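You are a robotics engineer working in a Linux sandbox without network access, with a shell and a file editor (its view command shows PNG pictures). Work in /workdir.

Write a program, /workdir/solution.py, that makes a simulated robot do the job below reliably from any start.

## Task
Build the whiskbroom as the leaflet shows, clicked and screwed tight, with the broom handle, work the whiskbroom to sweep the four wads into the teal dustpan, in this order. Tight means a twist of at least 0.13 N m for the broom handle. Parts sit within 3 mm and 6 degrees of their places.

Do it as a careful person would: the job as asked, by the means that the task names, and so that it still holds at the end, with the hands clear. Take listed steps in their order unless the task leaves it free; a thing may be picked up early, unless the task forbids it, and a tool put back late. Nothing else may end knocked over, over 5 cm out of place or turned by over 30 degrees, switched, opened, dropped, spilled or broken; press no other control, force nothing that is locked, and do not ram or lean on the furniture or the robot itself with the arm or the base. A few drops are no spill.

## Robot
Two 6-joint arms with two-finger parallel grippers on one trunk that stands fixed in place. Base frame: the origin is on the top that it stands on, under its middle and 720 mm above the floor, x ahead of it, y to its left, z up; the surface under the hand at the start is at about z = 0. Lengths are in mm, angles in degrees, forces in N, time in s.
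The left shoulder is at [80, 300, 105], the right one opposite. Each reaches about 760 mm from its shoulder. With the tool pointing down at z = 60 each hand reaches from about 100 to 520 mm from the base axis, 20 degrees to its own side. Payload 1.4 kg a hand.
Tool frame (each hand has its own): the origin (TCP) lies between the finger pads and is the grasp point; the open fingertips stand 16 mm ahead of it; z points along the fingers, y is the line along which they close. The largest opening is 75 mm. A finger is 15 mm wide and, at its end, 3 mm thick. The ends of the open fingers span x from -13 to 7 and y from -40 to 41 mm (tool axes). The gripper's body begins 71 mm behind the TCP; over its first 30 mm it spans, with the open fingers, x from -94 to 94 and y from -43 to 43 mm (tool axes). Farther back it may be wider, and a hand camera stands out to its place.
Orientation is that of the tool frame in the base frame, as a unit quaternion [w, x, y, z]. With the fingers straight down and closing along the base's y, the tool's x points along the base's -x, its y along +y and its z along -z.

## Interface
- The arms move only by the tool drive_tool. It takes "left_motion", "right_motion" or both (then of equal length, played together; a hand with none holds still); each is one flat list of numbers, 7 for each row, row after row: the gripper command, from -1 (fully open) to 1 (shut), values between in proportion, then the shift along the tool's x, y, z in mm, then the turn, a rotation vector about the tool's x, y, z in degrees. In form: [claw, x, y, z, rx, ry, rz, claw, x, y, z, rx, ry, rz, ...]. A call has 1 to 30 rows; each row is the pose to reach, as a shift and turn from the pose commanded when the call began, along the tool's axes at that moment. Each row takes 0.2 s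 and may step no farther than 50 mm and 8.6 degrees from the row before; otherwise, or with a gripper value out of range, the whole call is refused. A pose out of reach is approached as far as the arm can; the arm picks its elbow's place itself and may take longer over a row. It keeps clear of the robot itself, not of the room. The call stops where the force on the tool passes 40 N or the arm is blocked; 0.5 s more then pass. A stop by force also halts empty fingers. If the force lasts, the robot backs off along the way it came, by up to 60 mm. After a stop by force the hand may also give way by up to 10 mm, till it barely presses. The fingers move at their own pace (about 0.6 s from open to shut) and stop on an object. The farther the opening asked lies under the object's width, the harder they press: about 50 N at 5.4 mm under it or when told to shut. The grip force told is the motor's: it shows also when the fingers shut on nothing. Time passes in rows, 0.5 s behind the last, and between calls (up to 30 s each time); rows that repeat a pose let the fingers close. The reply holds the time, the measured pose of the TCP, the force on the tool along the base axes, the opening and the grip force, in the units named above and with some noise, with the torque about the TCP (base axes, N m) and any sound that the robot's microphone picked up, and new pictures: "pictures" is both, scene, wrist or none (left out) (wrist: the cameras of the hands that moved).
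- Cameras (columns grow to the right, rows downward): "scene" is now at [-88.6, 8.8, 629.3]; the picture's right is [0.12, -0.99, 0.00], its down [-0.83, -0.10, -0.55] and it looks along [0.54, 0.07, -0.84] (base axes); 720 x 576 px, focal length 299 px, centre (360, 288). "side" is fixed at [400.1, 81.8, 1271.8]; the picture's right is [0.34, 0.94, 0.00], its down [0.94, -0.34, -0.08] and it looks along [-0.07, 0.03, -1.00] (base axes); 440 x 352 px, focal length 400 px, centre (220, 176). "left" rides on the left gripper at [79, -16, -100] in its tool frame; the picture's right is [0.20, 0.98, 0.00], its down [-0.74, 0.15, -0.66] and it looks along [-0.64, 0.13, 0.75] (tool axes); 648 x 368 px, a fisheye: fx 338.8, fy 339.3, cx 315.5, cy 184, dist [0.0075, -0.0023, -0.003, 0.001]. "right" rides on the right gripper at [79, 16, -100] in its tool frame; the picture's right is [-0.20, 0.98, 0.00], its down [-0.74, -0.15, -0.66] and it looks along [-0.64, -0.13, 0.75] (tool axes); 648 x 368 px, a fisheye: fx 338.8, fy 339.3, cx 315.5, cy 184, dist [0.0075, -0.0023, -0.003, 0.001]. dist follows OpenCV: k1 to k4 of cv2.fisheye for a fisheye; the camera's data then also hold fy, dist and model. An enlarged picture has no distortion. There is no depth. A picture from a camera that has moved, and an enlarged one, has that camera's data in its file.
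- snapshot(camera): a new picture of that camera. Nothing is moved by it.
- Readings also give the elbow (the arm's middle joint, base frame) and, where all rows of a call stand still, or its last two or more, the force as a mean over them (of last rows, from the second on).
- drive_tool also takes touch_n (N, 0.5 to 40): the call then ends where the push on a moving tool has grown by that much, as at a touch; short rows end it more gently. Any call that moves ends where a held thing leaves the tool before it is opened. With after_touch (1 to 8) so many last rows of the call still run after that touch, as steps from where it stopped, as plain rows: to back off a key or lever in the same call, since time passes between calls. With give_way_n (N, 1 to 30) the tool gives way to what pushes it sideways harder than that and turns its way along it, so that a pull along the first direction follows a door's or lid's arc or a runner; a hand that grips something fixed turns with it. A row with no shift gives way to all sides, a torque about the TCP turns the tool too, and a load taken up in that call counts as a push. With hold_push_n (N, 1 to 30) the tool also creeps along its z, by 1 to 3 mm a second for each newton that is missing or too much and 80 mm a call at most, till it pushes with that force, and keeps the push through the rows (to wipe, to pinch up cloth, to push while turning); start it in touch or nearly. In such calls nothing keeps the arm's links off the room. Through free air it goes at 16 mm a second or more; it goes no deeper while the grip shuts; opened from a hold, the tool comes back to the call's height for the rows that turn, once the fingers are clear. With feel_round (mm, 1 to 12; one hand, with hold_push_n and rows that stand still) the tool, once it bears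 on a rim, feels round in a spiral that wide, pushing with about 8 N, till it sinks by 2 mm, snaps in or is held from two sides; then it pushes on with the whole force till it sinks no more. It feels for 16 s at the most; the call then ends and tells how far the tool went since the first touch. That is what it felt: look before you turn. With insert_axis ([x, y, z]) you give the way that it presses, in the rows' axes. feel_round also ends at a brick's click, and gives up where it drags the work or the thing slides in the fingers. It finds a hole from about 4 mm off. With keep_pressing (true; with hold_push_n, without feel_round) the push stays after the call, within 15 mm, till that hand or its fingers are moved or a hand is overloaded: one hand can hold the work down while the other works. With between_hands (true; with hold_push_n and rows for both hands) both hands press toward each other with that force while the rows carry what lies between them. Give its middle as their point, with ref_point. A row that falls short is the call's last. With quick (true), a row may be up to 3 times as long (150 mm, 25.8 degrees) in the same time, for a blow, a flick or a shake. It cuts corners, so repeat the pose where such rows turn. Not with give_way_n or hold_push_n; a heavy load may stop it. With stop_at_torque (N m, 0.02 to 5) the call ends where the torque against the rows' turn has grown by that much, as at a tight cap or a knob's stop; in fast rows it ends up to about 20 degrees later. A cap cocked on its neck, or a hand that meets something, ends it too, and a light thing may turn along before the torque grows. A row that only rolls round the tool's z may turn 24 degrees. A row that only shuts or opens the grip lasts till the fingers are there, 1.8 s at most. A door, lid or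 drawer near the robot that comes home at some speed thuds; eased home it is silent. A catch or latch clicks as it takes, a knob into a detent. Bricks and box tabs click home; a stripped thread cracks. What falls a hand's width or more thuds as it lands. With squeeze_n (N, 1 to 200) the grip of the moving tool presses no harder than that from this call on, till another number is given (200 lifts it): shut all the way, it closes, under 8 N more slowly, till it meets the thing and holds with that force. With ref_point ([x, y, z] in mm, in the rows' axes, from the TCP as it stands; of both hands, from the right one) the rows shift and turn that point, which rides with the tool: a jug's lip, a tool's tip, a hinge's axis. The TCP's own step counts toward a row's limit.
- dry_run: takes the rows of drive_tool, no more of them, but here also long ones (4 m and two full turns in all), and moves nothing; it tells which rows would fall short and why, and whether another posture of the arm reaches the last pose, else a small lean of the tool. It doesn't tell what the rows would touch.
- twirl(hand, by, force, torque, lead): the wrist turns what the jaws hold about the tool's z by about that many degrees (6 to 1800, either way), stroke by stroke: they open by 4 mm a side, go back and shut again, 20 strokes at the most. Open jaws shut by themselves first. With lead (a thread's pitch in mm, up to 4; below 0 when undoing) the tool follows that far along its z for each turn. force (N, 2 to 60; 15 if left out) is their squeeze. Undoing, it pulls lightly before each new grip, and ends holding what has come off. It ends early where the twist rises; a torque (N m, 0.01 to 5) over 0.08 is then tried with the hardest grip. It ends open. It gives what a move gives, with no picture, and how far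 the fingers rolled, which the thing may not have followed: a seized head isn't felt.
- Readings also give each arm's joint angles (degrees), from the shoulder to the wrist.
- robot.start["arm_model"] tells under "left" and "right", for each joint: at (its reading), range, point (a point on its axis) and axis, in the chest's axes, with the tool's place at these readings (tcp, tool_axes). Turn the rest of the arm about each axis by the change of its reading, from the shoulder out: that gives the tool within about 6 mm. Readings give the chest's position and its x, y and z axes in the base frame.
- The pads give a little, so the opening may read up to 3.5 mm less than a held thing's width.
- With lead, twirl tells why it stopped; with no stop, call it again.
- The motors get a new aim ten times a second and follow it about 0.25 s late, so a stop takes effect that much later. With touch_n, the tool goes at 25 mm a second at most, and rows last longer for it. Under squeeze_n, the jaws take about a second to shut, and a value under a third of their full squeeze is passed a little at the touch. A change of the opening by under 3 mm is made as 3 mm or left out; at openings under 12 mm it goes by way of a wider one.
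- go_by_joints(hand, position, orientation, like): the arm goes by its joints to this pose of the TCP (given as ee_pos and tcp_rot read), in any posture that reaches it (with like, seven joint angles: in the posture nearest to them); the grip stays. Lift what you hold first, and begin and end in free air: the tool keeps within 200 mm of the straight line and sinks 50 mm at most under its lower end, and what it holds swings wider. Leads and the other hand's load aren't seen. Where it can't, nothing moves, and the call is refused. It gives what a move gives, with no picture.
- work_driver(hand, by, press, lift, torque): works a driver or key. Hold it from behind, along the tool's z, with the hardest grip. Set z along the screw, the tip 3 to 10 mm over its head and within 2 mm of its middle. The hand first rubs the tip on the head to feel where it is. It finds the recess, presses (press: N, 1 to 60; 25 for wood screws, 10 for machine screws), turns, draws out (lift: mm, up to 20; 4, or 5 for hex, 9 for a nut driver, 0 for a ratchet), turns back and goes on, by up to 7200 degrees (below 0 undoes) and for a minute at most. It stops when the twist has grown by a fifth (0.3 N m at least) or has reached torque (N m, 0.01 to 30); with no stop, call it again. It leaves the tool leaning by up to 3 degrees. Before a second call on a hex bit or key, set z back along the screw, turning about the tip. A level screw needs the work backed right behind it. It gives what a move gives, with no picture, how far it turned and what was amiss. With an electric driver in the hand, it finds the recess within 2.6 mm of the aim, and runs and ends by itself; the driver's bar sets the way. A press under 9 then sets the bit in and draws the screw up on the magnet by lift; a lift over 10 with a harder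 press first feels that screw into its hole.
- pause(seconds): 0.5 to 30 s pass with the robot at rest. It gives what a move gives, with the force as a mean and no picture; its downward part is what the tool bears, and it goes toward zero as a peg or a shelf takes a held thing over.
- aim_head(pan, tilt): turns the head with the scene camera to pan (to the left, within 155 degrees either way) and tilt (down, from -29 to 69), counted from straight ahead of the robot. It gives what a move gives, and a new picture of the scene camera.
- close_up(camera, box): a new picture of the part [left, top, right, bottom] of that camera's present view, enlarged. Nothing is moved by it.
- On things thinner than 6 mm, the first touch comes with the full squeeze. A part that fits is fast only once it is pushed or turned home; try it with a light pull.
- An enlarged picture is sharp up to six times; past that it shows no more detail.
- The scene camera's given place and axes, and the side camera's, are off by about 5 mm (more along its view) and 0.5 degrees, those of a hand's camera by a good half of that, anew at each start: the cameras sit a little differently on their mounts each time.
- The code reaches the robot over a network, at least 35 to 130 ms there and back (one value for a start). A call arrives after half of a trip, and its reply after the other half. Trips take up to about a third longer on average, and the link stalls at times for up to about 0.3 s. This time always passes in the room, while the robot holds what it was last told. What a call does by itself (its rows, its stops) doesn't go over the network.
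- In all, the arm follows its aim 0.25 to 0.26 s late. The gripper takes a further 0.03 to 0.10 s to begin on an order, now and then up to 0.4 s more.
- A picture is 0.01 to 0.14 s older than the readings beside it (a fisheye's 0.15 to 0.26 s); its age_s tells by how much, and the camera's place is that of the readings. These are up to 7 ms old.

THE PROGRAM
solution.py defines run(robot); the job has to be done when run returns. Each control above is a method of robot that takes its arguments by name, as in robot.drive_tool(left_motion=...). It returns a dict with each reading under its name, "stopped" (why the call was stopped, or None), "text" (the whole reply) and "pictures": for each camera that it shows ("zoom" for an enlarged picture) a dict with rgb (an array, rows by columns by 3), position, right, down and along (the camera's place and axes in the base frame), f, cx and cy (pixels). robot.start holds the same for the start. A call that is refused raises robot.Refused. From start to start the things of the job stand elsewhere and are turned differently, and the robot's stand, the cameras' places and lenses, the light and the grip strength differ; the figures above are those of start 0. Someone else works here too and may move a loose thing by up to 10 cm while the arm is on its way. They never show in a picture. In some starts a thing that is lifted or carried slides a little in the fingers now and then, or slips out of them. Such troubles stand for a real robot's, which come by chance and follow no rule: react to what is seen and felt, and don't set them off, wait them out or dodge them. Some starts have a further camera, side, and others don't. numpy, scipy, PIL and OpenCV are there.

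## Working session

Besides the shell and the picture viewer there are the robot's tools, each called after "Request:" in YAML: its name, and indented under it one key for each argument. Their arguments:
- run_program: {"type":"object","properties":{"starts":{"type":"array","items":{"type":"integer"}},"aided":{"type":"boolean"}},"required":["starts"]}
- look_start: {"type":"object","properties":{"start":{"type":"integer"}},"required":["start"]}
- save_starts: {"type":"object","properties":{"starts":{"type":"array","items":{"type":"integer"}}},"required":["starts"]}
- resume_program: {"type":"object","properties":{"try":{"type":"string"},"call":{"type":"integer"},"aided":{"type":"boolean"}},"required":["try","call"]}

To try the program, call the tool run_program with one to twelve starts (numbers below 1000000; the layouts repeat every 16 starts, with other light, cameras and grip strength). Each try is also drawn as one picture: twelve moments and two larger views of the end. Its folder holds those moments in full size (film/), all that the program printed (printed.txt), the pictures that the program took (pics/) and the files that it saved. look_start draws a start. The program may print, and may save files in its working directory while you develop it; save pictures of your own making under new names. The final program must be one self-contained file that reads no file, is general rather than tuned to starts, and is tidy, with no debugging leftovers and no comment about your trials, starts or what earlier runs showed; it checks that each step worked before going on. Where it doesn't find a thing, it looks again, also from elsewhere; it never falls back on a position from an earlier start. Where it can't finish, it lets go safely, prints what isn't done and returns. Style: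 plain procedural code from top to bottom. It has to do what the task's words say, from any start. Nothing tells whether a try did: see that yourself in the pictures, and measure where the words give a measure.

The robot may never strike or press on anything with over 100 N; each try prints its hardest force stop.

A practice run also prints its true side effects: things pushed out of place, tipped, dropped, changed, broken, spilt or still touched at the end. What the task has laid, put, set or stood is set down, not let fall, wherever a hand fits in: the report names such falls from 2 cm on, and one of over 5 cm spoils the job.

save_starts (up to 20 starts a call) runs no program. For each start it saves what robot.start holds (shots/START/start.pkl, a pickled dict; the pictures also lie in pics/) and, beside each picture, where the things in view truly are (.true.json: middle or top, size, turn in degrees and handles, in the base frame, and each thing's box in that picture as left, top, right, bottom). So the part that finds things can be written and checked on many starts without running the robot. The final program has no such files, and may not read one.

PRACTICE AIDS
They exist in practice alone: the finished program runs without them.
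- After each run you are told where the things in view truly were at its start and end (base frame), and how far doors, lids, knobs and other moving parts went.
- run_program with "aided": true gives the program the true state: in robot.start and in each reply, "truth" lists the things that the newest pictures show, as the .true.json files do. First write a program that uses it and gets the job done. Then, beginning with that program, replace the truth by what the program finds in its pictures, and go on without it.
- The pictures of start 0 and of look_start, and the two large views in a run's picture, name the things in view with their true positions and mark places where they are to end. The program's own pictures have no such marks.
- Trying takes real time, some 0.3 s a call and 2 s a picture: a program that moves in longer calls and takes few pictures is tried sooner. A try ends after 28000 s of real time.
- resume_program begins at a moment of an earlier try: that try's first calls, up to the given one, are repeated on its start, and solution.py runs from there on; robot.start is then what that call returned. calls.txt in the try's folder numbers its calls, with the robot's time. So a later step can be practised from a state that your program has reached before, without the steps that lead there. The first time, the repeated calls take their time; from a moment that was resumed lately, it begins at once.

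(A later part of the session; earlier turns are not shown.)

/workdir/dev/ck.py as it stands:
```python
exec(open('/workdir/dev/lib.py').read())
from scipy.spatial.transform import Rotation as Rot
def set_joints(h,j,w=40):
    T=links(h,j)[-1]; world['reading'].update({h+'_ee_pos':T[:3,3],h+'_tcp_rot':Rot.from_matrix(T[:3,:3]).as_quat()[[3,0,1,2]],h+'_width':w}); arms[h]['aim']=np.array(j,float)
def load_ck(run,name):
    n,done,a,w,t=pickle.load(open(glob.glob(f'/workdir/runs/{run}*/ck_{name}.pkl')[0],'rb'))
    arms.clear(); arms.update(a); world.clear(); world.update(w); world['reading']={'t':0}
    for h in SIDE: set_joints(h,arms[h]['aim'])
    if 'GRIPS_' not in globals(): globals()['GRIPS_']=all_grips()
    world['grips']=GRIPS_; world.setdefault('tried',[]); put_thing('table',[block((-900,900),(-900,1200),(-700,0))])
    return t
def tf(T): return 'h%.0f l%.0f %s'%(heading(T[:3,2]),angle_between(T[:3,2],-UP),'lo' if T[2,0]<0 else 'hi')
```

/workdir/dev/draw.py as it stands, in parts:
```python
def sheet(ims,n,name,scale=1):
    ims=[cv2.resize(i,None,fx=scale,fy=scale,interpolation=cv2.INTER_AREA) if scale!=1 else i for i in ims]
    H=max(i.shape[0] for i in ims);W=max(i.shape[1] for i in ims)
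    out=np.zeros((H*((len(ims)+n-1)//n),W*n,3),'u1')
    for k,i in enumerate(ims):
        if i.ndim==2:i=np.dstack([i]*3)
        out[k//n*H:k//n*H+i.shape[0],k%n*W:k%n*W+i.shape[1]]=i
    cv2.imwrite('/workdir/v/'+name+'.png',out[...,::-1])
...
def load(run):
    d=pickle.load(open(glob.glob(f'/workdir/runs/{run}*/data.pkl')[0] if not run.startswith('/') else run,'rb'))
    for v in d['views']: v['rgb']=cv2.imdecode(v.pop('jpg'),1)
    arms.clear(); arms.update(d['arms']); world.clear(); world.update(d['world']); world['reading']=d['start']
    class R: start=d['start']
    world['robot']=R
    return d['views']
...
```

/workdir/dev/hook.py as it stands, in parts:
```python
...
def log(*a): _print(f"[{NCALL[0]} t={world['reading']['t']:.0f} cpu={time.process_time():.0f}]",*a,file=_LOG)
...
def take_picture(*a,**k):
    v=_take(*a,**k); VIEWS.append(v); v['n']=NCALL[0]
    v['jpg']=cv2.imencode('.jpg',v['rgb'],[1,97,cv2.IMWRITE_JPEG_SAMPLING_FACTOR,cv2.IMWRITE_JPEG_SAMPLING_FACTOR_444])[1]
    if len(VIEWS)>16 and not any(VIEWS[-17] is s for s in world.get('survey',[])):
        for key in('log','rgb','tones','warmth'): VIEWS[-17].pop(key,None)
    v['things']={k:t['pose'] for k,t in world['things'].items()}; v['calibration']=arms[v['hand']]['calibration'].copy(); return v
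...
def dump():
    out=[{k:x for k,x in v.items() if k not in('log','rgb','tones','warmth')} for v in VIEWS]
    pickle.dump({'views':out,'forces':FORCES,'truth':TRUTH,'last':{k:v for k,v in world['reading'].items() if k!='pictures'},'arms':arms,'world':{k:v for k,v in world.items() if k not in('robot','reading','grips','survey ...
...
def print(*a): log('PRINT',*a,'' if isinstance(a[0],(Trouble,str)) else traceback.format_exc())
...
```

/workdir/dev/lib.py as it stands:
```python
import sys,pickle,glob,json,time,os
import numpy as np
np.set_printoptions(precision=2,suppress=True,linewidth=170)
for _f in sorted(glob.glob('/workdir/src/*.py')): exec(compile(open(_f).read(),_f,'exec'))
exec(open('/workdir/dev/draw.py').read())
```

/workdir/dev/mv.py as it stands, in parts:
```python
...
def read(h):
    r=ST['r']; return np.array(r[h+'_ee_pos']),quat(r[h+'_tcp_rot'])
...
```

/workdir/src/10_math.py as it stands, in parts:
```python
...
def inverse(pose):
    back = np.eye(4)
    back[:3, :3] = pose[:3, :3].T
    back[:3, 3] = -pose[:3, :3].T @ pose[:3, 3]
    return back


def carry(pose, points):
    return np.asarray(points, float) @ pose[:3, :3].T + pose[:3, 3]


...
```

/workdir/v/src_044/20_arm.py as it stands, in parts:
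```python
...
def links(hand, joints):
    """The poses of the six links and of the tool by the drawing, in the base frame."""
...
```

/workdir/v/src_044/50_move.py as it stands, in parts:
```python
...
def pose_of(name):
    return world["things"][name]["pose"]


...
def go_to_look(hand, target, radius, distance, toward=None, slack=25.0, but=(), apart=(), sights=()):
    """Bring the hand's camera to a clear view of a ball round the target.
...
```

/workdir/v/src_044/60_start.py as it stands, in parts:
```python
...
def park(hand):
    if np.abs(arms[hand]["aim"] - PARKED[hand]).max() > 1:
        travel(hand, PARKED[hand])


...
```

```bash
cd /workdir && awk -F'[][ ]' '$2>=305 && $2<=345' runs/045_start243/log.txt | cut -c1-170; python dev/r4.py 045_start243 tuft6 322 332 | cut -c1-170; cat src/45_parts.py | sed -n '/def find_leaflet/,$p'
```

```text
[306 t=538 cpu=76] settle 4 [ 0.3 -0.5 -2.3] [-0.1 -0.1 -0. ]
[308 t=538 cpu=77] check_hold [-0.9  0.7 -0.3  0.1  1.  -0.4] at [ -0.9   0.5 114.2] share 0.57 [0.51, 0.91]
[313 t=549 cpu=77] plan_move right shoulder ('h90 l51 lo', np.int64(30), array([  0.,   0., 103.]), np.True_)
[321 t=565 cpu=78] settle 2 [ 0.4  0.7 -0.6] [0.1 0.1 0.2]
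[322 t=566 cpu=78] take right shoulder [0.0, 28.3]
[323 t=569 cpu=78] HEARD snap
[323 t=569 cpu=78] push right True
[325 t=572 cpu=78] TRUTH shoulder (array([  0.,   0., 139.]), 'yaw', 179.0, 'tilt', 0, 'bar', [432.0, 39.0, 95.0], 0)
[326 t=573 cpu=78] CHECKPOINT shoulder 412 MB 07:24
[326 t=573 cpu=78] plan_move right collar ('h29 l39 lo', np.int64(29), array([  0.,  -0., 155.]), np.True_)
[327 t=581 cpu=79] KEY the right upper arm leant on something, up to 31 N 
[327 t=581 cpu=79] TEXT the right upper arm leant on something, up to 31 N
[337 t=602 cpu=84] best_pose collar (array([-141.1, -213. ,    9.3]), 'tilt', 0, 'yaw', 103, np.float64(0.92))
[337 t=602 cpu=84] plan_move right collar ('h33 l39 lo', np.int64(29), array([  0.,   0., 155.]), np.True_)
[344 t=617 cpu=85] settle 2 [ 0.   0.5 -1.1] [-0.1  0.2  0. ]
[345 t=618 cpu=85] take right collar [0.0, 27.8]
right 322 aim [ 32.  28.  76.  42.  48. -42.] err [-0.2  0.2 -0.2  0.5 -0.6 -0.2] tool [ -1.  -5. 140.] h90 l51 lo F [6. 3. 3.] arms gap 362 6 60 None
right 323 aim [ 32.  28.  76.  41.  48. -42.] err [-0.   0.1 -0.2  0.1 -0.3  0. ] tool [ -1.  -4. 138.] h90 l51 lo F [-5. -3. -0.] arms gap 362 5 60 None
right 324 aim [ 32.  28.  76.  41.  48. -42.] err [-0.  -0.  -0.  -0.  -0.3  0.1] tool [ -1.  -5. 138.] h90 l51 lo F [0. 0. 0.] arms gap 362 6 60 None
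right 325 aim [ 30.  26.  70.  50.  46. -45.] err [ 0.   0.1  0.6 -1.3  0.5  0.6] tool [  1. -20. 170.] h90 l52 lo F [ 0.  1. -2.] arms gap 374 21 60 None
right 327 aim [ 19. -56. 171.   4.  96.  78.] err [-0.4 -0.2 -0.4  0.  -0.7 -0.4] tool [-133. -235.   78.] h13 l62 lo F [-0.  0.  0.] arms gap 365 2 21 None
right 328 aim [ 19. -56. 171.   4.  96.  78.] err [-0.4 -0.2 -0.3 -0.1 -0.7 -0.4] tool [-133. -235.   78.] h13 l62 lo F [ 0. -1.  0.] arms gap 365 2 21 None
right 332 aim [  9. -46. 139.  35.  96. -41.] err [-0.6 -0.3  0.2 -0.7 -0.1  1.4] tool [-119. -354.  162.] h1 l53 lo F [-1.  0. -3.] arms gap 456 17 15 None
def find_leaflet(views):
    """Find the leaflet, which leans back behind the jig, by its white margin against the table."""
    along = np.arange(-200, 201, 25)
    paper = [(0.72 * z, y, z) for z in (3, 15) for y in along] + [(0.72 * z, y, z) for z in (20, 35, 50) for y in (-205, 205)]
    beside = [(x, y, 0) for x in (-3, -18) for y in along] + [(0.72 * z, y, z) for z in (20, 35, 50) for y in (-216, 216)]
    signs = np.repeat([1, -1], [len(paper), len(beside)])
    chance = np.random.default_rng(0)
    mean, spread = np.array([100, -200, 0.0]), np.array([35, 50, 4.0])
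    for count in (3000, 500, 300, 300):
        trials = mean + spread * chance.normal(size=(count, 3))
        points = np.array([carry(shift(x, y, 0) @ turn_z(yaw), paper + beside) for x, y, yaw in trials])
        scores = sum(likeness(view, "white", points).clip(0) @ signs for view in views)
        best = trials[np.argsort(-scores)[:12]]
        mean, spread = best.mean(0), 1.5 * best.std(0) + (0.5, 2, 0.2)
    if scores.max() > 40:
        put_thing("leaflet", LEAFLET, shift(*mean[:2], 0) @ turn_z(mean[2]))
        world["things"].pop("leaflet's space", None)


def find_wall(views):
    """Move the wall on the right out to a little short of where the pictures show the table top to end."""
    ys = np.arange(-400, -640, -4)
    points = carry(pose_of("room"), [(x, y, 0) for y in ys for x in range(250, 451, 20)])
    wood = sum(evidence(view, "wall", "wood", points) for view in views).reshape(len(ys), -1).sum(1)
    put_thing("wall", WALL, pose_of("room") @ shift(0, min(NEAREST_WALL, ys[np.cumsum(wood).argmax()] + 28), 0))
```

```bash
cd /workdir && cat > dev/u5.py <<'EOF'
exec(open('dev/ck.py').read())
rows=[]
for r in sorted(glob.glob('runs/03[6-9]*')+glob.glob('runs/04*')):
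    if not os.path.exists(r+'/data.pkl'): continue
    d=pickle.load(open(r+'/data.pkl','rb')); last=None
    for h,n,aim,row,j,F,M,stop in d['forces']:
        if (j[1]<-44 or j[2]>160) and not(h=='left' and n<40) and (last is None or np.abs(j-last).max()>5):
            L=links(h,j); rows.append((round(L[2][0,3]),r[5:],h,n,j.round(),L[2][:3,3].round())); last=j
rows.sort(key=lambda r:r[0])
for r in rows[:22]: print(*r[1:])
print(len(rows)); rows.sort(key=lambda r:-r[4][2])
for r in rows[:8]: print(*r[1:])
EOF
python dev/u5.py; python - <<'EOF'
import cv2,glob
f=sorted(glob.glob('/workdir/runs/045_start243/film/*')); print(f); im=cv2.imread(f[6]); cv2.imwrite('/workdir/v/a.png',cv2.resize(im,None,fx=1.4,fy=1.4))
EOF
```

```text
045_start250 left 748 [ -2. -60. 139.  54. 137.  34.] [-147.  293.  239.]
040_start203 left 126 [  7. -58. 150.  28.  92.   5.] [-142.  324.  245.]
041_start203 left 126 [  7. -57. 150.  28.  92.   5.] [-141.  324.  247.]
045_start250 left 745 [ -2. -54. 128.  60. 137.  33.] [-135.  292.  258.]
045_start251 left 130 [  7. -55. 148.  31.  92.   5.] [-134.  324.  258.]
040_start203 left 129 [  7. -54. 155.  20.  92.   4.] [-133.  324.  259.]
041_start203 left 129 [  7. -54. 156.  20.  91.   4.] [-133.  322.  259.]
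041_start211 left 764 [ 15. -57. 145.  29. 140.  25.] [-133.  352.  251.]
038_start186 left 666 [  4. -53. 135.  70. 148.  56.] [-131.  314.  263.]
041_start215 left 558 [  3. -52. 135.  70. 146.  57.] [-128.  311.  267.]
045_start243 right 327 [ 19. -56. 171.   4.  96.  77.] [-128. -365.  252.]
044_start230 right 288 [-18. -55. 137.  65.  78.  24.] [-127. -241.  257.]
040_start203 left 132 [  6. -52. 146.  25.  92.   4.] [-126.  321.  269.]
036_start141 left 133 [ 19. -55. 146.  30. 107.  12.] [-125.  365.  256.]
038_start180 left 130 [ 19. -55. 143.  45. 112.  14.] [-125.  364.  257.]
045_start251 left 133 [  6. -51. 153.  23.  91.   4.] [-125.  320.  270.]
041_start203 left 132 [  6. -51. 145.  25.  91.   4.] [-124.  321.  271.]
038_start182 right 295 [ -6. -51. 132.  72.  83. -69.] [-123. -280.  272.]
041_start211 left 761 [ 14. -52. 134.  37. 140.  24.] [-123.  347.  266.]
044_start230 right 292 [ -4. -51. 133.  70.  82. -70.] [-123. -286.  273.]
036_start139 left 124 [  7. -50. 145.  32.  92.   5.] [-122.  322.  273.]
040_start199 left 615 [  6. -50. 134.  73. 148.  61.] [-122.  319.  273.]
101
045_start243 right 327 [ 19. -56. 171.   4.  96.  77.] [-128. -365.  252.]
036_start130 left 127 [ 70. -17. 171. -54. 140. 102.] [ 42. 352. 358.]
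037_start173 right 401 [-28. -47. 170.  -6.  97.  72.] [ -92. -218.  285.]
044_start228 right 518 [ 24. -41. 166.  -1.  89.  -4.] [ -81. -362.  303.]
038_start186 right 562 [ -9. -42. 164.  -1. 106.  60.] [ -95. -275.  301.]
045_start250 right 589 [  60.  -14.  163.  -30.   74. -114.] [  39. -337.  361.]
038_start188 right 664 [ -0. -32. 162.   1.  86.  -3.] [ -59. -300.  329.]
044_start228 right 513 [ 23. -52. 161.   8.  88.  -4.] [-114. -372.  267.]
['/workdir/runs/045_start243/film/00_0s.png', '/workdir/runs/045_start243/film/01_42s.png', '/workdir/runs/045_start243/film/02_86s.png', '/workdir/runs/045_start243/film/03_149s.png', '/workdir/runs/045_start243/film/04_217s.png', '/workdir/runs/045_start243/film/05_306s.png', '/workdir/runs/045_start243/film/06_471s.png', '/workdir/runs/045_start243/film/07_661s.png', '/workdir/runs/045_start243/film/08_861s.png', '/workdir/runs/045_start243/film/09_1012s.png', '/workdir/runs/045_start243/film/10_1190s.png', '/workdir/runs/045_start243/film/11_1387s.png']
```

View /workdir/v/a.png

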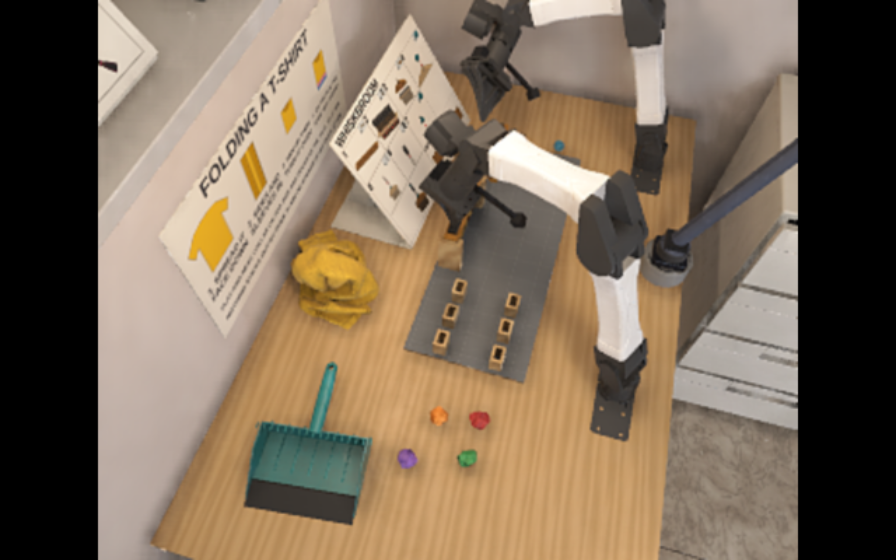

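```bash
cd /workdir && cat > dev/e21.py <<'EOF'
def experiment(robot):
    out=[]
    park('right'); park('left'); B=pose_of('room')
    for hand,t,d in (('left',(-200,100,100),(-1,-0.6,-0.5)),('left',(-200,100,100),(-1,0.2,-0.7)),('right',(-200,-100,100),(-1,0.3,-0.6)),('right',(-200,-100,100),(-1,0.8,-0.3))):
          try:
            w=carry(B,t); go_to_look(hand,w,250,420,d,slack=12)
            v=take_picture(hand,w,400); out.append(v); park(hand)
          except Trouble as t: log(t)
    pickle.dump((out,B),open('shots.pkl','wb'))
EOF
./mk e21 041_start211 ready
```

```text
resume at call 54
```

Request:
resume_program:
  try: "041_start211"
  call: 54

```text
start 211: the program ran to its end; ended at 141 s after 6 calls; force stops 0; side effects: none; picture: runs/046_start211/film.png
truly, at the start (base frame, mm): bristle bar middle [432.0, 39.0, 95.0], turned -91.0 degrees; broom collar middle [286.0, -171.0, 15.0], turned -57.0 degrees; grip sleeve middle [365.0, -240.0, 33.0], turned 150.0 degrees; bristle tuft middle [397.0, 314.0, 58.0], turned -91.0 degrees; bristle tuft middle [396.0, 254.0, 58.0], turned -91.0 degrees; bristle tuft middle [395.0, 194.0, 58.0], turned -91.0 degrees; bristle tuft middle [288.0, 317.0, 58.0], turned -91.0 degrees; bristle tuft middle [286.0, 257.0, 58.0], turned -91.0 degrees; bristle tuft middle [285.0, 197.0, 58.0], turned -91.0 degrees; broom shoulder middle [435.0, -205.0, 23.0], turned 94.0 degrees; broom handle middle [333.0, -149.0, 67.0], turned -91.0 degrees; hanging cap middle [276.0, -287.0, 9.0], turned -160.0 degrees; teal dustpan middle [557.0, 549.0, 32.0], turned 97.0 degrees; orange tissue wad middle [364.0, 452.0, 13.0], turned 167.0 degrees; red tissue wad middle [288.0, 438.0, 13.0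], turned 27.0 degrees; green tissue wad middle [295.0, 512.0, 13.0], turned 8.0 degrees
truly, at the end (base frame, mm): bristle bar middle [432.0, 39.0, 95.0], turned -91.0 degrees; broom collar middle [286.0, -171.0, 15.0], turned -57.0 degrees; grip sleeve middle [365.0, -240.0, 33.0], turned 150.0 degrees; bristle tuft middle [397.0, 314.0, 58.0], turned -91.0 degrees; bristle tuft middle [396.0, 254.0, 58.0], turned -91.0 degrees; bristle tuft middle [395.0, 194.0, 58.0], turned -91.0 degrees; bristle tuft middle [288.0, 317.0, 58.0], turned -91.0 degrees; bristle tuft middle [286.0, 257.0, 58.0], turned -91.0 degrees; bristle tuft middle [285.0, 197.0, 58.0], turned -91.0 degrees; broom shoulder middle [435.0, -205.0, 23.0], turned 94.0 degrees; broom handle middle [333.0, -149.0, 67.0], turned -91.0 degrees; hanging cap middle [276.0, -287.0, 9.0], turned -160.0 degrees; teal dustpan middle [557.0, 549.0, 32.0], turned 97.0 degrees; green tissue wad middle [295.0, 512.0, 13.0], turned 8.0 degrees; orange tissue wad middle [364.0, 452.0, 13.0], turned 167.0 degrees; red tissue wad middle [288.0, 438.0, 13.0], turned 27.0 degrees
```

```bash
cd /workdir && cut -c1-150 runs/046_start211/log.txt; cat > dev/u6.py <<'EOF'
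exec(open('dev/ck.py').read())
out,B=pickle.load(open(glob.glob('runs/046_start211/shots.pkl')[0],'rb')); ims=[]
for v in out:
    im=np.ascontiguousarray(v['rgb']); C=inverse(B)@v['camera']; print(C[:3,3].round(),C[:3,2].round(2),v['f'],v['centre'],im.shape)
    ims.append(im)
sheet(ims,2,'a',.7)
EOF
python dev/u6.py
```

```text
[60 t=141 cpu=5] the left camera found no place to look from
[60 t=141 cpu=5] the right camera found no place to look from
[60 t=141 cpu=6] the right camera found no place to look from
[107. 270. 254.] [-0.81 -0.56 -0.19] 264.6 [371.2 424. ] (648, 648, 3)
```

View /workdir/v/a.png

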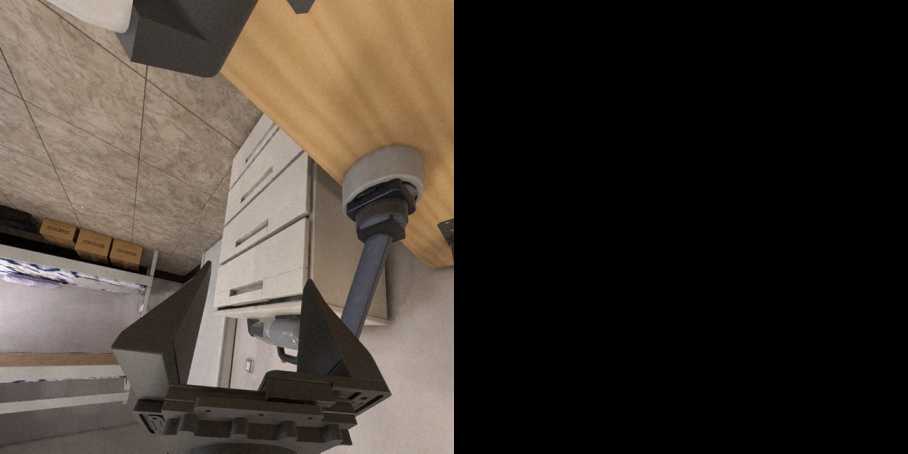

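```bash
cd /workdir; wc -l src/*.py; cat src/60_start.py
```

```text
   130 src/10_math.py
   207 src/20_arm.py
   177 src/30_shapes.py
   267 src/40_see.py
   298 src/45_parts.py
   353 src/50_move.py
   189 src/55_grip.py
   101 src/60_start.py
   514 src/70_fetch.py
   265 src/80_sweep.py
   102 src/90_run.py
  2603 total
# ---------------------------------------------------------------- getting ready

PARTS_MIDDLE = np.array([-50, -270, 12.0])
LOOSE = ["shoulder", "sleeve", "collar", "cap"]


def begin(robot):
    """Set up what is known of the arms and the room before anything is seen."""
    world.clear()
    world.update({"robot": robot, "reading": robot.start, "things": {}, "margin": 25.0, "built": ["bar"], "heard": "",
                  "last seen": {name: PARTS_MIDDLE for name in PARTS}, "in holder": {"handle", *TUFTS}, "searches": 0,
                  "put on": None, "tried": []})
    for hand in SIDE:
        lens = robot.start["pictures"][hand]
        camera = shift(lens["position"])
        camera[:3, :3] = np.array([lens["right"], lens["down"], lens["along"]]).T
        left, _, right = np.linalg.svd(camera[:3, :3])
        camera[:3, :3] = left @ right
        arms[hand] = {"calibration": CALIBRATION_GUESS.copy(), "doubt": np.diag(CALIBRATION_DOUBT ** 2), "fixes": [],
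                      "aim": read_joints(hand), "lag": np.zeros(6), "pull": np.zeros(6), "claw": -1.0,
                      "watching": False, "first": read_joints(hand),
                      "mount": inverse(read_pose(hand)) @ camera, "load": np.zeros((0, 4)),
                      "lens": (lens["f"], (lens["cx"], lens["cy"]), lens["rgb"].shape[:2])}
    put_thing("table", [block((-900, 900), (-900, 1200), (-700, 0))])
    put_thing("mat", [MAT])
    put_thing("posts", POSTS + [SPARE_PEG])
    put_thing("parts' space", [block((-260, 130), (-410, -110), (0, 130))])
    put_thing("dustpan's space", [block((-220, 330), (320, 720), (0, 80))])
    put_part("bar", np.eye(4))
    put_thing("holders", HOLDER_BLOCKS)
    for name, (x, y) in zip(TUFTS, HOLDERS):
        put_part(name, shift(x, y, MAT_TOP))
    put_part("handle", shift(HANDLE_PEG))
    put_room("left")
    world["grips"] = all_grips()


# Joint angles from which each hand's camera sees the mat and the jig, well above everything.
SURVEY = {"left": [(40, -3, 87, 79, 92, 24), (51, 29, 53, 81, 99, 64), (12, -5, 109, 45, 42, 56),
                   (22, 16, 80, 81, 72, -34), (65, 3, 96, 75, 120, -103), (76, -47, 135, 46, 123, -98)],
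          "right": [(53, 9, 79, 78, 93, 32), (44, 31, 48, 80, 95, 80), (-11, -13, 109, 72, 36, 2),
                    (28, 20, 74, 77, 36, -18), (73, 10, 93, 84, 125, -80), (55, -22, 110, 68, 102, -106)]}


def put_room(hand):
    """Note the fixed surroundings and the space behind the jig, which are known from the robot's foot."""
    base = base_pose(arms[hand]["calibration"])
    first = arms[hand]["first"]
    base[:3, 3] += tool_at(hand, first)[:3, 3] - carry(base, links(hand, first)[-1][:3, 3])
    jig = inverse(base)[0, 3]
    put_thing("room", [block((jig + 290, 900), (-900, 1200), (0, 900)), box(30, 30, 0, 700), box(55, 55, 0, 40)], base)
    put_thing("wall", WALL, base @ shift(0, NEAREST_WALL, 0))
    put_thing("edge's space", [block((-300, 900), (770, 900), (0, 20))], base)
    put_thing("cloth's space", [solid([(jig + x, y, z) for x, z in ((95, 0), (95, 70), (200, 115), (290, 115), (290, 0))
                                       for y in (100, 335)])], base)
    put_thing("leaflet's space", [solid([(x, y, z) for x, z in ((450, 0), (620, 275), (700, 0), (700, 275))
                                         for y in (-480, 110)])], base)


def find_kit(hand):
    """Look at the kit from several sides until the arm knows where it stands."""
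    views = []
    for joints in SURVEY[hand]:
        travel(hand, np.array(joints, float))
        rest(hand)
        views.append(take_picture(hand))
        views[-1]["fixed"] = fix_on_kit(views[-1])
    for view in views:
        view["fixed"] = view["fixed"] or fix_on_kit(view)
    if sum(view["fixed"] for view in views) < 3:
        raise Trouble(f"the {hand} camera did not find the kit")
    learn_grey(hand, [view for view in views if view["fixed"]])
    put_room(hand)
    world["survey"] = views


def rise():
    """Lift both hands out from among the things."""
    for hand in SIDE:
        play(hand, timed(hand, [arms[hand]["aim"], arms[hand]["aim"] - (0, 22, 0, 0, 0, 0)], 0.7))


def park(hand):
    if np.abs(arms[hand]["aim"] - PARKED[hand]).max() > 1:
        travel(hand, PARKED[hand])


def find_loose_parts():
    """Find the leaflet and the parts that lie about."""
    wide = []
    for toward in ((0.3, 0.1, -1), (0.1, -0.6, -1), (0.7, 0.5, -1)):
        go_to_look("right", PARTS_MIDDLE, 250, 330, toward, slack=15)
        wide.append(take_picture("right", PARTS_MIDDLE, 250))
        fix_on_kit(wide[-1])
    find_leaflet(world["survey"] + wide)
    find_wall(wide)
    find_parts(LOOSE, wide, PARTS_MIDDLE, 260)
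    world["things"].pop("parts' space", None)
    world["margin"] = 12.0
```

```bash
cd /workdir; cat dev/u5.py dev/u6.py dev/s6.py; cat mk; ls runs | tail -30
```

```text
exec(open('dev/ck.py').read())
rows=[]
for r in sorted(glob.glob('runs/03[6-9]*')+glob.glob('runs/04*')):
    if not os.path.exists(r+'/data.pkl'): continue
    d=pickle.load(open(r+'/data.pkl','rb')); last=None
    for h,n,aim,row,j,F,M,stop in d['forces']:
        if (j[1]<-44 or j[2]>160) and not(h=='left' and n<40) and (last is None or np.abs(j-last).max()>5):
            L=links(h,j); rows.append((round(L[2][0,3]),r[5:],h,n,j.round(),L[2][:3,3].round())); last=j
rows.sort(key=lambda r:r[0])
for r in rows[:22]: print(*r[1:])
print(len(rows)); rows.sort(key=lambda r:-r[4][2])
for r in rows[:8]: print(*r[1:])
exec(open('dev/ck.py').read())
out,B=pickle.load(open(glob.glob('runs/046_start211/shots.pkl')[0],'rb')); ims=[]
for v in out:
    im=np.ascontiguousarray(v['rgb']); C=inverse(B)@v['camera']; print(C[:3,3].round(),C[:3,2].round(2),v['f'],v['centre'],im.shape)
    ims.append(im)
sheet(ims,2,'a',.7)
# stress test of plans for disturbed parts: s6 seed0 seed1
exec(open('dev/s4.py').read().split("if __name__")[0])
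RUNS=sorted(r[5:] for r in glob.glob('runs/037*')+glob.glob('runs/036*') if os.path.exists(r+'/ck_ready.pkl') and ('037' in r or r[-3:] in('131','139')))
def stage(run,name):
    load_ck(run,'ready')
    if 'wall' not in world['things']:
        put_room('right'); world['things'].pop("leaflet's space")
        if run.endswith('139'): put_thing('wall',WALL,pose_of('room')@shift(0,-504,0))
    for h in SIDE: set_joints(h,PARKED[h],40)
    for n in ORDER[:ORDER.index(name)]: put_part(n,seat_of(n))
def disturb(name,r,far=100,tumble=False):
    others=all_solids((name,'table','mat')+UNSEEN); pts=skin(PARTS[name]['shape'],6); p0=pose_of(name)
    while True:
        d=r.uniform(30,far)*np.exp(2j*np.pi*r.random()); p=shift(d.real,d.imag,0)@p0
        if tumble:
            rests=PARTS[name]['rests']; p=shift(*middle_of(name,p)[:2],0)@turn_z(r.uniform(0,360))@rests[r.integers(len(rests))]
        p=shift(0,0,-height_over_ground(name,p))@p
        if gaps(others,carry(p,pts)).min()>5: return p
if __name__=='__main__':
  bad=0; n=0; keep=[]
  for seed in range(int(sys.argv[1]),int(sys.argv[2])):
    r=np.random.default_rng(seed); run=RUNS[seed%len(RUNS)]; name=['shoulder','collar','sleeve','cap'][seed//len(RUNS)%4]
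    stage(run,name)
    if len(sys.argv)<4 or sys.argv[3]!='still': put_part(name,disturb(name,r,tumble='tumble' in sys.argv))
    t=time.time(); near='left' if middle_of(name,pose_of(name))[1]>0 else 'right'
    c=effort(near,name,seat_station(name)); c=c if c<1000 else effort(OTHER[near],name,seat_station(name)); n+=1; bad+=c>1000
    P=carry(pose_of(name),skin(PARTS[name]['shape'],6)); G={k:gaps(t_['planes'],P).min() for k,t_ in world['things'].items() if k not in(name,'table','mat')}; k=min(G,key=G.get)
    if c>30 or 'still' in sys.argv: print(seed,run,name,middle_of(name,pose_of(name)).round(),'base',carry(inverse(pose_of('room')),middle_of(name,pose_of(name))).round()[:2],'tilt %.0f'%angle_between(pose_of(name)[:3,2],UP),'cost %.0f'%c,'nearest',k,round(G[k]),'%.0fs'%(time.time()-t),flush=True)
  print(bad,'of',n)
#!/usr/bin/env python3
import sys,glob,base64,zlib,pickle
src=''.join(open(f).read() for f in sorted(glob.glob('/workdir/src/*.py')))
res=''
if len(sys.argv)>2:
    raw=open(glob.glob(f'/workdir/runs/{sys.argv[2]}*/ck_{sys.argv[3]}.pkl')[0],'rb').read(); res=base64.b64encode(zlib.compress(raw)).decode(); print('resume at call',pickle.loads(raw)[0])
src+=open('/workdir/dev/hook.py').read()+open(f'/workdir/dev/{sys.argv[1]}.py').read()+f'\nRESUME={res!r}\n'
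open('/workdir/solution.py','w').write(src)
exec(src.replace("open('log.txt','w',buffering=1)",'None'))
040_start201
040_start203
040_start205
041_start197
041_start201
041_start203
041_start211
041_start215
041_start217
041_start218
041_start220
042_start211
043_start211
044_start224
044_start226
044_start228
044_start229
044_start230
044_start232
044_start233
044_start237
045_start241
045_start243
045_start247
045_start250
045_start251
045_start252
045_start254
045_start255
046_start211
```

```bash
cd /workdir; python dev/u6.py; python dev/u5.py; cat dev/e21.py; cat dev/ck.py
```

```text
[107. 270. 254.] [-0.81 -0.56 -0.19] 264.6 [371.2 424. ] (648, 648, 3)
045_start250 left 748 [ -2. -60. 139.  54. 137.  34.] [-147.  293.  239.]
040_start203 left 126 [  7. -58. 150.  28.  92.   5.] [-142.  324.  245.]
041_start203 left 126 [  7. -57. 150.  28.  92.   5.] [-141.  324.  247.]
045_start250 left 745 [ -2. -54. 128.  60. 137.  33.] [-135.  292.  258.]
045_start251 left 130 [  7. -55. 148.  31.  92.   5.] [-134.  324.  258.]
040_start203 left 129 [  7. -54. 155.  20.  92.   4.] [-133.  324.  259.]
041_start203 left 129 [  7. -54. 156.  20.  91.   4.] [-133.  322.  259.]
041_start211 left 764 [ 15. -57. 145.  29. 140.  25.] [-133.  352.  251.]
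038_start186 left 666 [  4. -53. 135.  70. 148.  56.] [-131.  314.  263.]
041_start215 left 558 [  3. -52. 135.  70. 146.  57.] [-128.  311.  267.]
045_start243 right 327 [ 19. -56. 171.   4.  96.  77.] [-128. -365.  252.]
044_start230 right 288 [-18. -55. 137.  65.  78.  24.] [-127. -241.  257.]
040_start203 left 132 [  6. -52. 146.  25.  92.   4.] [-126.  321.  269.]
036_start141 left 133 [ 19. -55. 146.  30. 107.  12.] [-125.  365.  256.]
038_start180 left 130 [ 19. -55. 143.  45. 112.  14.] [-125.  364.  257.]
045_start251 left 133 [  6. -51. 153.  23.  91.   4.] [-125.  320.  270.]
041_start203 left 132 [  6. -51. 145.  25.  91.   4.] [-124.  321.  271.]
038_start182 right 295 [ -6. -51. 132.  72.  83. -69.] [-123. -280.  272.]
041_start211 left 761 [ 14. -52. 134.  37. 140.  24.] [-123.  347.  266.]
044_start230 right 292 [ -4. -51. 133.  70.  82. -70.] [-123. -286.  273.]
036_start139 left 124 [  7. -50. 145.  32.  92.   5.] [-122.  322.  273.]
040_start199 left 615 [  6. -50. 134.  73. 148.  61.] [-122.  319.  273.]
102
045_start243 right 327 [ 19. -56. 171.   4.  96.  77.] [-128. -365.  252.]
036_start130 left 127 [ 70. -17. 171. -54. 140. 102.] [ 42. 352. 358.]
037_start173 right 401 [-28. -47. 170.  -6.  97.  72.] [ -92. -218.  285.]
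044_start228 right 518 [ 24. -41. 166.  -1.  89.  -4.] [ -81. -362.  303.]
038_start186 right 562 [ -9. -42. 164.  -1. 106.  60.] [ -95. -275.  301.]
045_start250 right 589 [  60.  -14.  163.  -30.   74. -114.] [  39. -337.  361.]
038_start188 right 664 [ -0. -32. 162.   1.  86.  -3.] [ -59. -300.  329.]
044_start228 right 513 [ 23. -52. 161.   8.  88.  -4.] [-114. -372.  267.]
def experiment(robot):
    out=[]
    park('right'); park('left'); B=pose_of('room')
    for hand,t,d in (('left',(-200,100,100),(-1,-0.6,-0.5)),('left',(-200,100,100),(-1,0.2,-0.7)),('right',(-200,-100,100),(-1,0.3,-0.6)),('right',(-200,-100,100),(-1,0.8,-0.3))):
          try:
            w=carry(B,t); go_to_look(hand,w,250,420,d,slack=12)
            v=take_picture(hand,w,400); out.append(v); park(hand)
          except Trouble as t: log(t)
    pickle.dump((out,B),open('shots.pkl','wb'))
exec(open('/workdir/dev/lib.py').read())
from scipy.spatial.transform import Rotation as Rot
def set_joints(h,j,w=40):
    T=links(h,j)[-1]; world['reading'].update({h+'_ee_pos':T[:3,3],h+'_tcp_rot':Rot.from_matrix(T[:3,:3]).as_quat()[[3,0,1,2]],h+'_width':w}); arms[h]['aim']=np.array(j,float)
def load_ck(run,name):
    n,done,a,w,t=pickle.load(open(glob.glob(f'/workdir/runs/{run}*/ck_{name}.pkl')[0],'rb'))
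    arms.clear(); arms.update(a); world.clear(); world.update(w); world['reading']={'t':0}
    for h in SIDE: set_joints(h,arms[h]['aim'])
    if 'GRIPS_' not in globals(): globals()['GRIPS_']=all_grips()
    world['grips']=GRIPS_; world.setdefault('tried',[]); put_thing('table',[block((-900,900),(-900,1200),(-700,0))])
    return t
def tf(T): return 'h%.0f l%.0f %s'%(heading(T[:3,2]),angle_between(T[:3,2],-UP),'lo' if T[2,0]<0 else 'hi')
```

View /workdir/v/a.png

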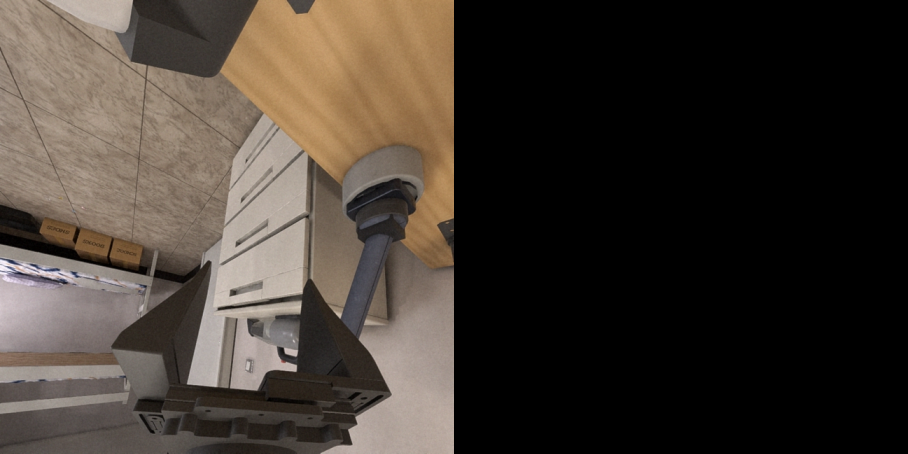

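```bash
cd /workdir; cat > dev/u7.py <<'E'
exec(open('dev/ck.py').read())
out,B=pickle.load(open(glob.glob('runs/046_start211/shots.pkl')[0],'rb')); v=out[0]
C=inverse(B)@v['camera']
def ray(u,w):
    d=np.array([(u/.7-v['centre'][0])/v['f'],(w/.7-v['centre'][1])/v['f'],1]); return C[:3,:3]@d
for n,(u,w) in {'edge a':(220,72),'edge b':(290,138),'edge c':(430,265),'edge d':(340,180)}.items():
    d=ray(u,w); print(n,(C[:3,3]-d*C[2,3]/d[2]).round())
for X in (-150,-200,-250,-300):
  print(X,[ (C[:3,3]+ray(u,w)*(X-C[0,3])/ray(u,w)[0]).round().tolist() for u,w in ((310,160),(308,280),(387,322),(310,320))])
E
python dev/u7.py; sed -n 1,207p src/20_arm.py
```

```text
edge a [-46. 242.   0.]
edge b [-46. 143.  -0.]
edge c [ -36. -438.    0.]
edge d [-40.  36.   0.]
-150 [[-150.0, -11.0, -164.0], [-150.0, -28.0, 132.0], [-150.0, -424.0, 175.0], [-150.0, -41.0, 216.0]]
-200 [[-200.0, -66.0, -246.0], [-200.0, -86.0, 108.0], [-200.0, -559.0, 159.0], [-200.0, -101.0, 209.0]]
-250 [[-250.0, -121.0, -327.0], [-250.0, -144.0, 85.0], [-250.0, -694.0, 144.0], [-250.0, -162.0, 201.0]]
-300 [[-300.0, -175.0, -409.0], [-300.0, -201.0, 61.0], [-300.0, -829.0, 128.0], [-300.0, -222.0, 194.0]]
# ---------------------------------------------------------------- arm model

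SIDE = {"left": 1, "right": -1}
OTHER = {"left": "right", "right": "left"}
JOINT_RANGE = np.array([[-148, 173], [-88, 118], [24, 175], [-88, 88], [2, 178], [-118, 118.0]])
WRIST_TO_TOOL = np.array([44, 0, 166.2])
LINK_MASS = (0, 1.47, 0.98, 0.47, 0.4, 0.7)
WEIGHTS = {"broom": (1.5, (0, 0, 115)), "dustpan": (1.0, (30, 0, 15))}
JOINT_LEVER = np.array([8, 8, 7, 5, 4, 2.5])
FRICTION_LAG = np.array([0.2, 0.3, 0.35, 0.55, 0.55, 0.65])
STIFFNESS = np.radians([360, 360, 360, 14.5, 11, 10])
PARKED = {"left": np.array([-35, -12, 87, 60, 90, 0.0]), "right": np.array([-10, 0, 75, 60, 90, 0.0])}

# An arm's calibration: base pose, joint offsets, camera mount, sag per N m, play.
BASE, OFFSET, MOUNT, SAG, PLAY = (slice(6 * i, 6 * i + 6) for i in range(5))
CALIBRATION_GUESS = np.r_[-415, -30, [0] * 16, 0, 0.04, 0.03, 0.27, 0.65, 0, -0.1, -0.05, -0.02, -0.03, -0.03, -0.1]
CALIBRATION_DOUBT = np.r_[45, 40, 6, 0.7, 1, 5, 0.01, 0.7, 1, 4, 3, 4, 4, 2.5, 4, 0.25, 0.25, 0.25,
                          0.001, 0.02, 0.04, 0.1, 0.2, 0.001, [0.04] * 6]

arms = {}
world = {}


def links(hand, joints):
    """The poses of the six links and of the tool by the drawing, in the base frame."""
    s = SIDE[hand]
    steps = (shift(60, 300 * s, 104.9) @ turn_z(-s * joints[0]),
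             shift(20, 0, 0) @ turn_y(joints[1]),
             shift(0, 0, 264) @ turn_y(joints[2]),
             shift(-60, 0, 245) @ turn_y(joints[3]),
             shift(0, 0, 74) @ turn_x(-s * (joints[4] - 90)),
             turn_z(-s * joints[5]),
             shift(WRIST_TO_TOOL))
    poses = [steps[0]]
    for step in steps[1:]:
        poses.append(poses[-1] @ step)
    return poses


def drawn_joints(hand, pose):
    """The joint angles for a tool pose, or an array of poses, in the base frame."""
    s = SIDE[hand]
    r = pose[..., :3, :3]
    x, y, z = np.moveaxis(pose[..., :3, 3] - r @ WRIST_TO_TOOL - (60, 300 * s, 104.9), -1, 0)
    swing = np.arctan2(y, x)
    aside = [np.cos(swing) * r[..., 1, i] - np.sin(swing) * r[..., 0, i] for i in range(3)]
    pitch = np.arctan2(np.cos(swing) * r[..., 0, 2] + np.sin(swing) * r[..., 1, 2], r[..., 2, 2]) % (2 * np.pi)
    out, high = np.hypot(x, y) - 20 - 74 * np.sin(pitch), z - 74 * np.cos(pitch)
    forearm = math.hypot(60, 245)
    bend = np.arccos(np.clip((out ** 2 + high ** 2 - 264 ** 2 - forearm ** 2) / (2 * 264 * forearm), -1, 1))
    shoulder = np.arctan2(out, high) - np.arctan2(forearm * np.sin(bend), 264 + forearm * np.cos(bend))
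    elbow = bend + math.atan2(60, 245)
    return np.degrees(np.stack([-s * swing, shoulder, elbow, pitch - shoulder - elbow,
                                np.pi / 2 + s * np.arcsin(np.clip(aside[2], -1, 1)),
                                -s * np.arctan2(aside[0], aside[1])], -1))


def joint_axes(hand, poses):
    s = SIDE[hand]
    return np.array([-s * poses[0][:3, 2], poses[1][:3, 1], poses[2][:3, 1], poses[3][:3, 1],
                     -s * poses[4][:3, 0], -s * poses[5][:3, 2]])


def load_torques(hand, poses):
    """The torque that the weight of the held thing puts on each joint, in N m."""
    name, in_tool = arms[hand].get("held", ("", None))
    if name not in WEIGHTS:
        return np.zeros(6)
    weight, centre = WEIGHTS[name]
    levers = carry(poses[6] @ in_tool, centre) - np.array([pose[:3, 3] for pose in poses[:6]])
    return (joint_axes(hand, poses) * np.cross(levers, -weight * UP)).sum(1) / 1000


def weight_torques(hand, joints):
    """The torque of the weight of the arm and its load on each joint, in N m."""
    poses = links(hand, joints)
    at = np.array([pose[:3, 3] for pose in poses[:6]])
    centres = np.array([at[0], (at[1] + at[2]) / 2, (at[2] + at[3]) / 2, 0.3 * at[3] + 0.7 * at[4],
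                        carry(poses[5], [0, 0, 10]), carry(poses[5], [5, 0, 90])])
    levers = np.array([LINK_MASS[i:] @ (centres[i:] - at[i]) for i in range(6)])
    return (joint_axes(hand, poses) * np.cross(levers, -9.81 * UP)).sum(1) / 1000 + load_torques(hand, poses)


def base_pose(calibration):
    return nudged(np.eye(4), calibration[BASE])


def true_links(hand, joints):
    """Where the links and the tool truly are when the joints read like this."""
    c = arms[hand]["calibration"]
    base = base_pose(c)
    return [base @ pose for pose in links(hand, joints + c[OFFSET] + c[SAG] * weight_torques(hand, joints))]


def lead_for(hand, joints, point, force, torque=(0, 0, 0)):
    """How far each joint's aim must lead for the tool to bear with a force at a point and with a torque."""
    poses = true_links(hand, joints)
    levers = (point - np.array([pose[:3, 3] for pose in poses[:6]])) / 1000
    torques = (joint_axes(hand, poses) * (np.cross(levers, force) + torque)).sum(1)
    return torques * (1 / STIFFNESS + arms[hand]["calibration"][SAG])


def tool_at(hand, joints):
    return true_links(hand, joints)[-1]


def rough_joints(hand, poses):
    """The joint readings for tool poses if the arm did not sag."""
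    c = arms[hand]["calibration"]
    return drawn_joints(hand, inverse(base_pose(c)) @ poses) - c[OFFSET]


def joints_for(hand, pose, spare=1.5):
    """The joint readings that truly bring the tool to a pose, or None if it is out of reach."""
    joints = rough_joints(hand, pose)
    if joint_room(joints) < spare - 1:
        return None
    joints = joints - arms[hand]["calibration"][SAG] * weight_torques(hand, joints)
    return joints if joint_room(joints) >= spare else None


def joint_room(joints):
    """How far the nearest joint is from its end stop; a nearly stretched elbow counts as one."""
    return np.minimum(joints - JOINT_RANGE[:, 0], JOINT_RANGE[:, 1] - joints).min(-1)


def ease(joints):
    """Like the joints' room, but the elbow counts by the reach that it has left."""
    left = 129 * (np.cos(np.radians(5.1)) - np.cos(np.radians(joints[..., 2] - 13.8) / 2))
    return np.minimum(joint_room(joints), 2 * left)


def wrist_reach(joints):
    """How far the wrist is ahead of the first joint's axis; behind it, the robot would take another posture."""
    upper, fore, wrist = np.radians(np.cumsum(joints[1:4]))
    return 20 + 264 * math.sin(upper) + 245 * math.sin(fore) - 60 * math.cos(fore) + 74 * math.sin(wrist)


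def read_pose(hand):
    """The tool's pose in the base frame as the motors tell it."""
    reading = world["reading"]
    w, *v = unit(reading[hand + "_tcp_rot"])
    return shift(reading[hand + "_ee_pos"]) @ turn(unit(v) * 2 * math.degrees(math.atan2(length(v), w)))


def read_joints(hand):
    return drawn_joints(hand, read_pose(hand))


def arm_state(hand):
    """The joint readings, the weight on each joint and the side from which each is pulled."""
    joints = read_joints(hand)
    return joints, weight_torques(hand, joints), arms[hand]["pull"]


def note_aim(hand, aim):
    """Keep track of how a new aim takes up first the friction and then the play of each joint."""
    arm = arms[hand]
    ahead = arm["lag"] + aim - arm["aim"]
    arm["aim"], arm["lag"] = aim, np.clip(ahead, -FRICTION_LAG, FRICTION_LAG)
    arm["pull"] = np.clip(arm["pull"] + (ahead - arm["lag"]) / 0.1, -1, 1)


def tool_in_state(hand, state, c):
    joints, torques, pull = state
    return base_pose(c) @ links(hand, joints + c[OFFSET] + c[SAG] * torques + c[PLAY] * pull)[-1]


def camera_mount(hand, c):
    return nudged(arms[hand]["mount"], c[MOUNT])


def tool_now(hand):
    return tool_in_state(hand, arm_state(hand), arms[hand]["calibration"])


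def opening(hand):
    return world["reading"][hand + "_width"]


def recalibrate(hand):
    """Fit the arm's calibration to all camera poses that were measured on the kit, and to nothing else."""
    arm = arms[hand]

    def misfit(c):
        mount = camera_mount(hand, c)
        rows = [(c - CALIBRATION_GUESS) / CALIBRATION_DOUBT]
        for state, camera, weight in arm["fixes"]:
            row = weight @ change_between(camera, tool_in_state(hand, state, c) @ mount)
            rows.append(row / (1 + row @ row / 20) ** 0.25)
        if "mount seen" in arm:
            rows.append(arm["mount seen"][1] @ change_between(arm["mount seen"][0], mount))
        return np.concatenate(rows)

    fit = least_squares(misfit, arm["calibration"], x_scale=np.minimum(CALIBRATION_DOUBT, 3), max_nfev=8)
    arm["calibration"], arm["doubt"] = fit.x, np.linalg.inv(fit.jac.T @ fit.jac)


def expected_camera(hand, state):
    """Where the calibration puts the hand's camera, and the covariance of that pose."""
    c = arms[hand]["calibration"]
    cameras = [tool_in_state(hand, state, c + d) @ camera_mount(hand, c + d)
               for d in np.vstack([np.zeros(len(c)), 0.001 * np.eye(len(c))])]
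    slopes = np.array([change_between(cameras[0], camera) for camera in cameras[1:]]).T / 0.001
    return cameras[0], slopes @ arms[hand]["doubt"] @ slopes.T
```

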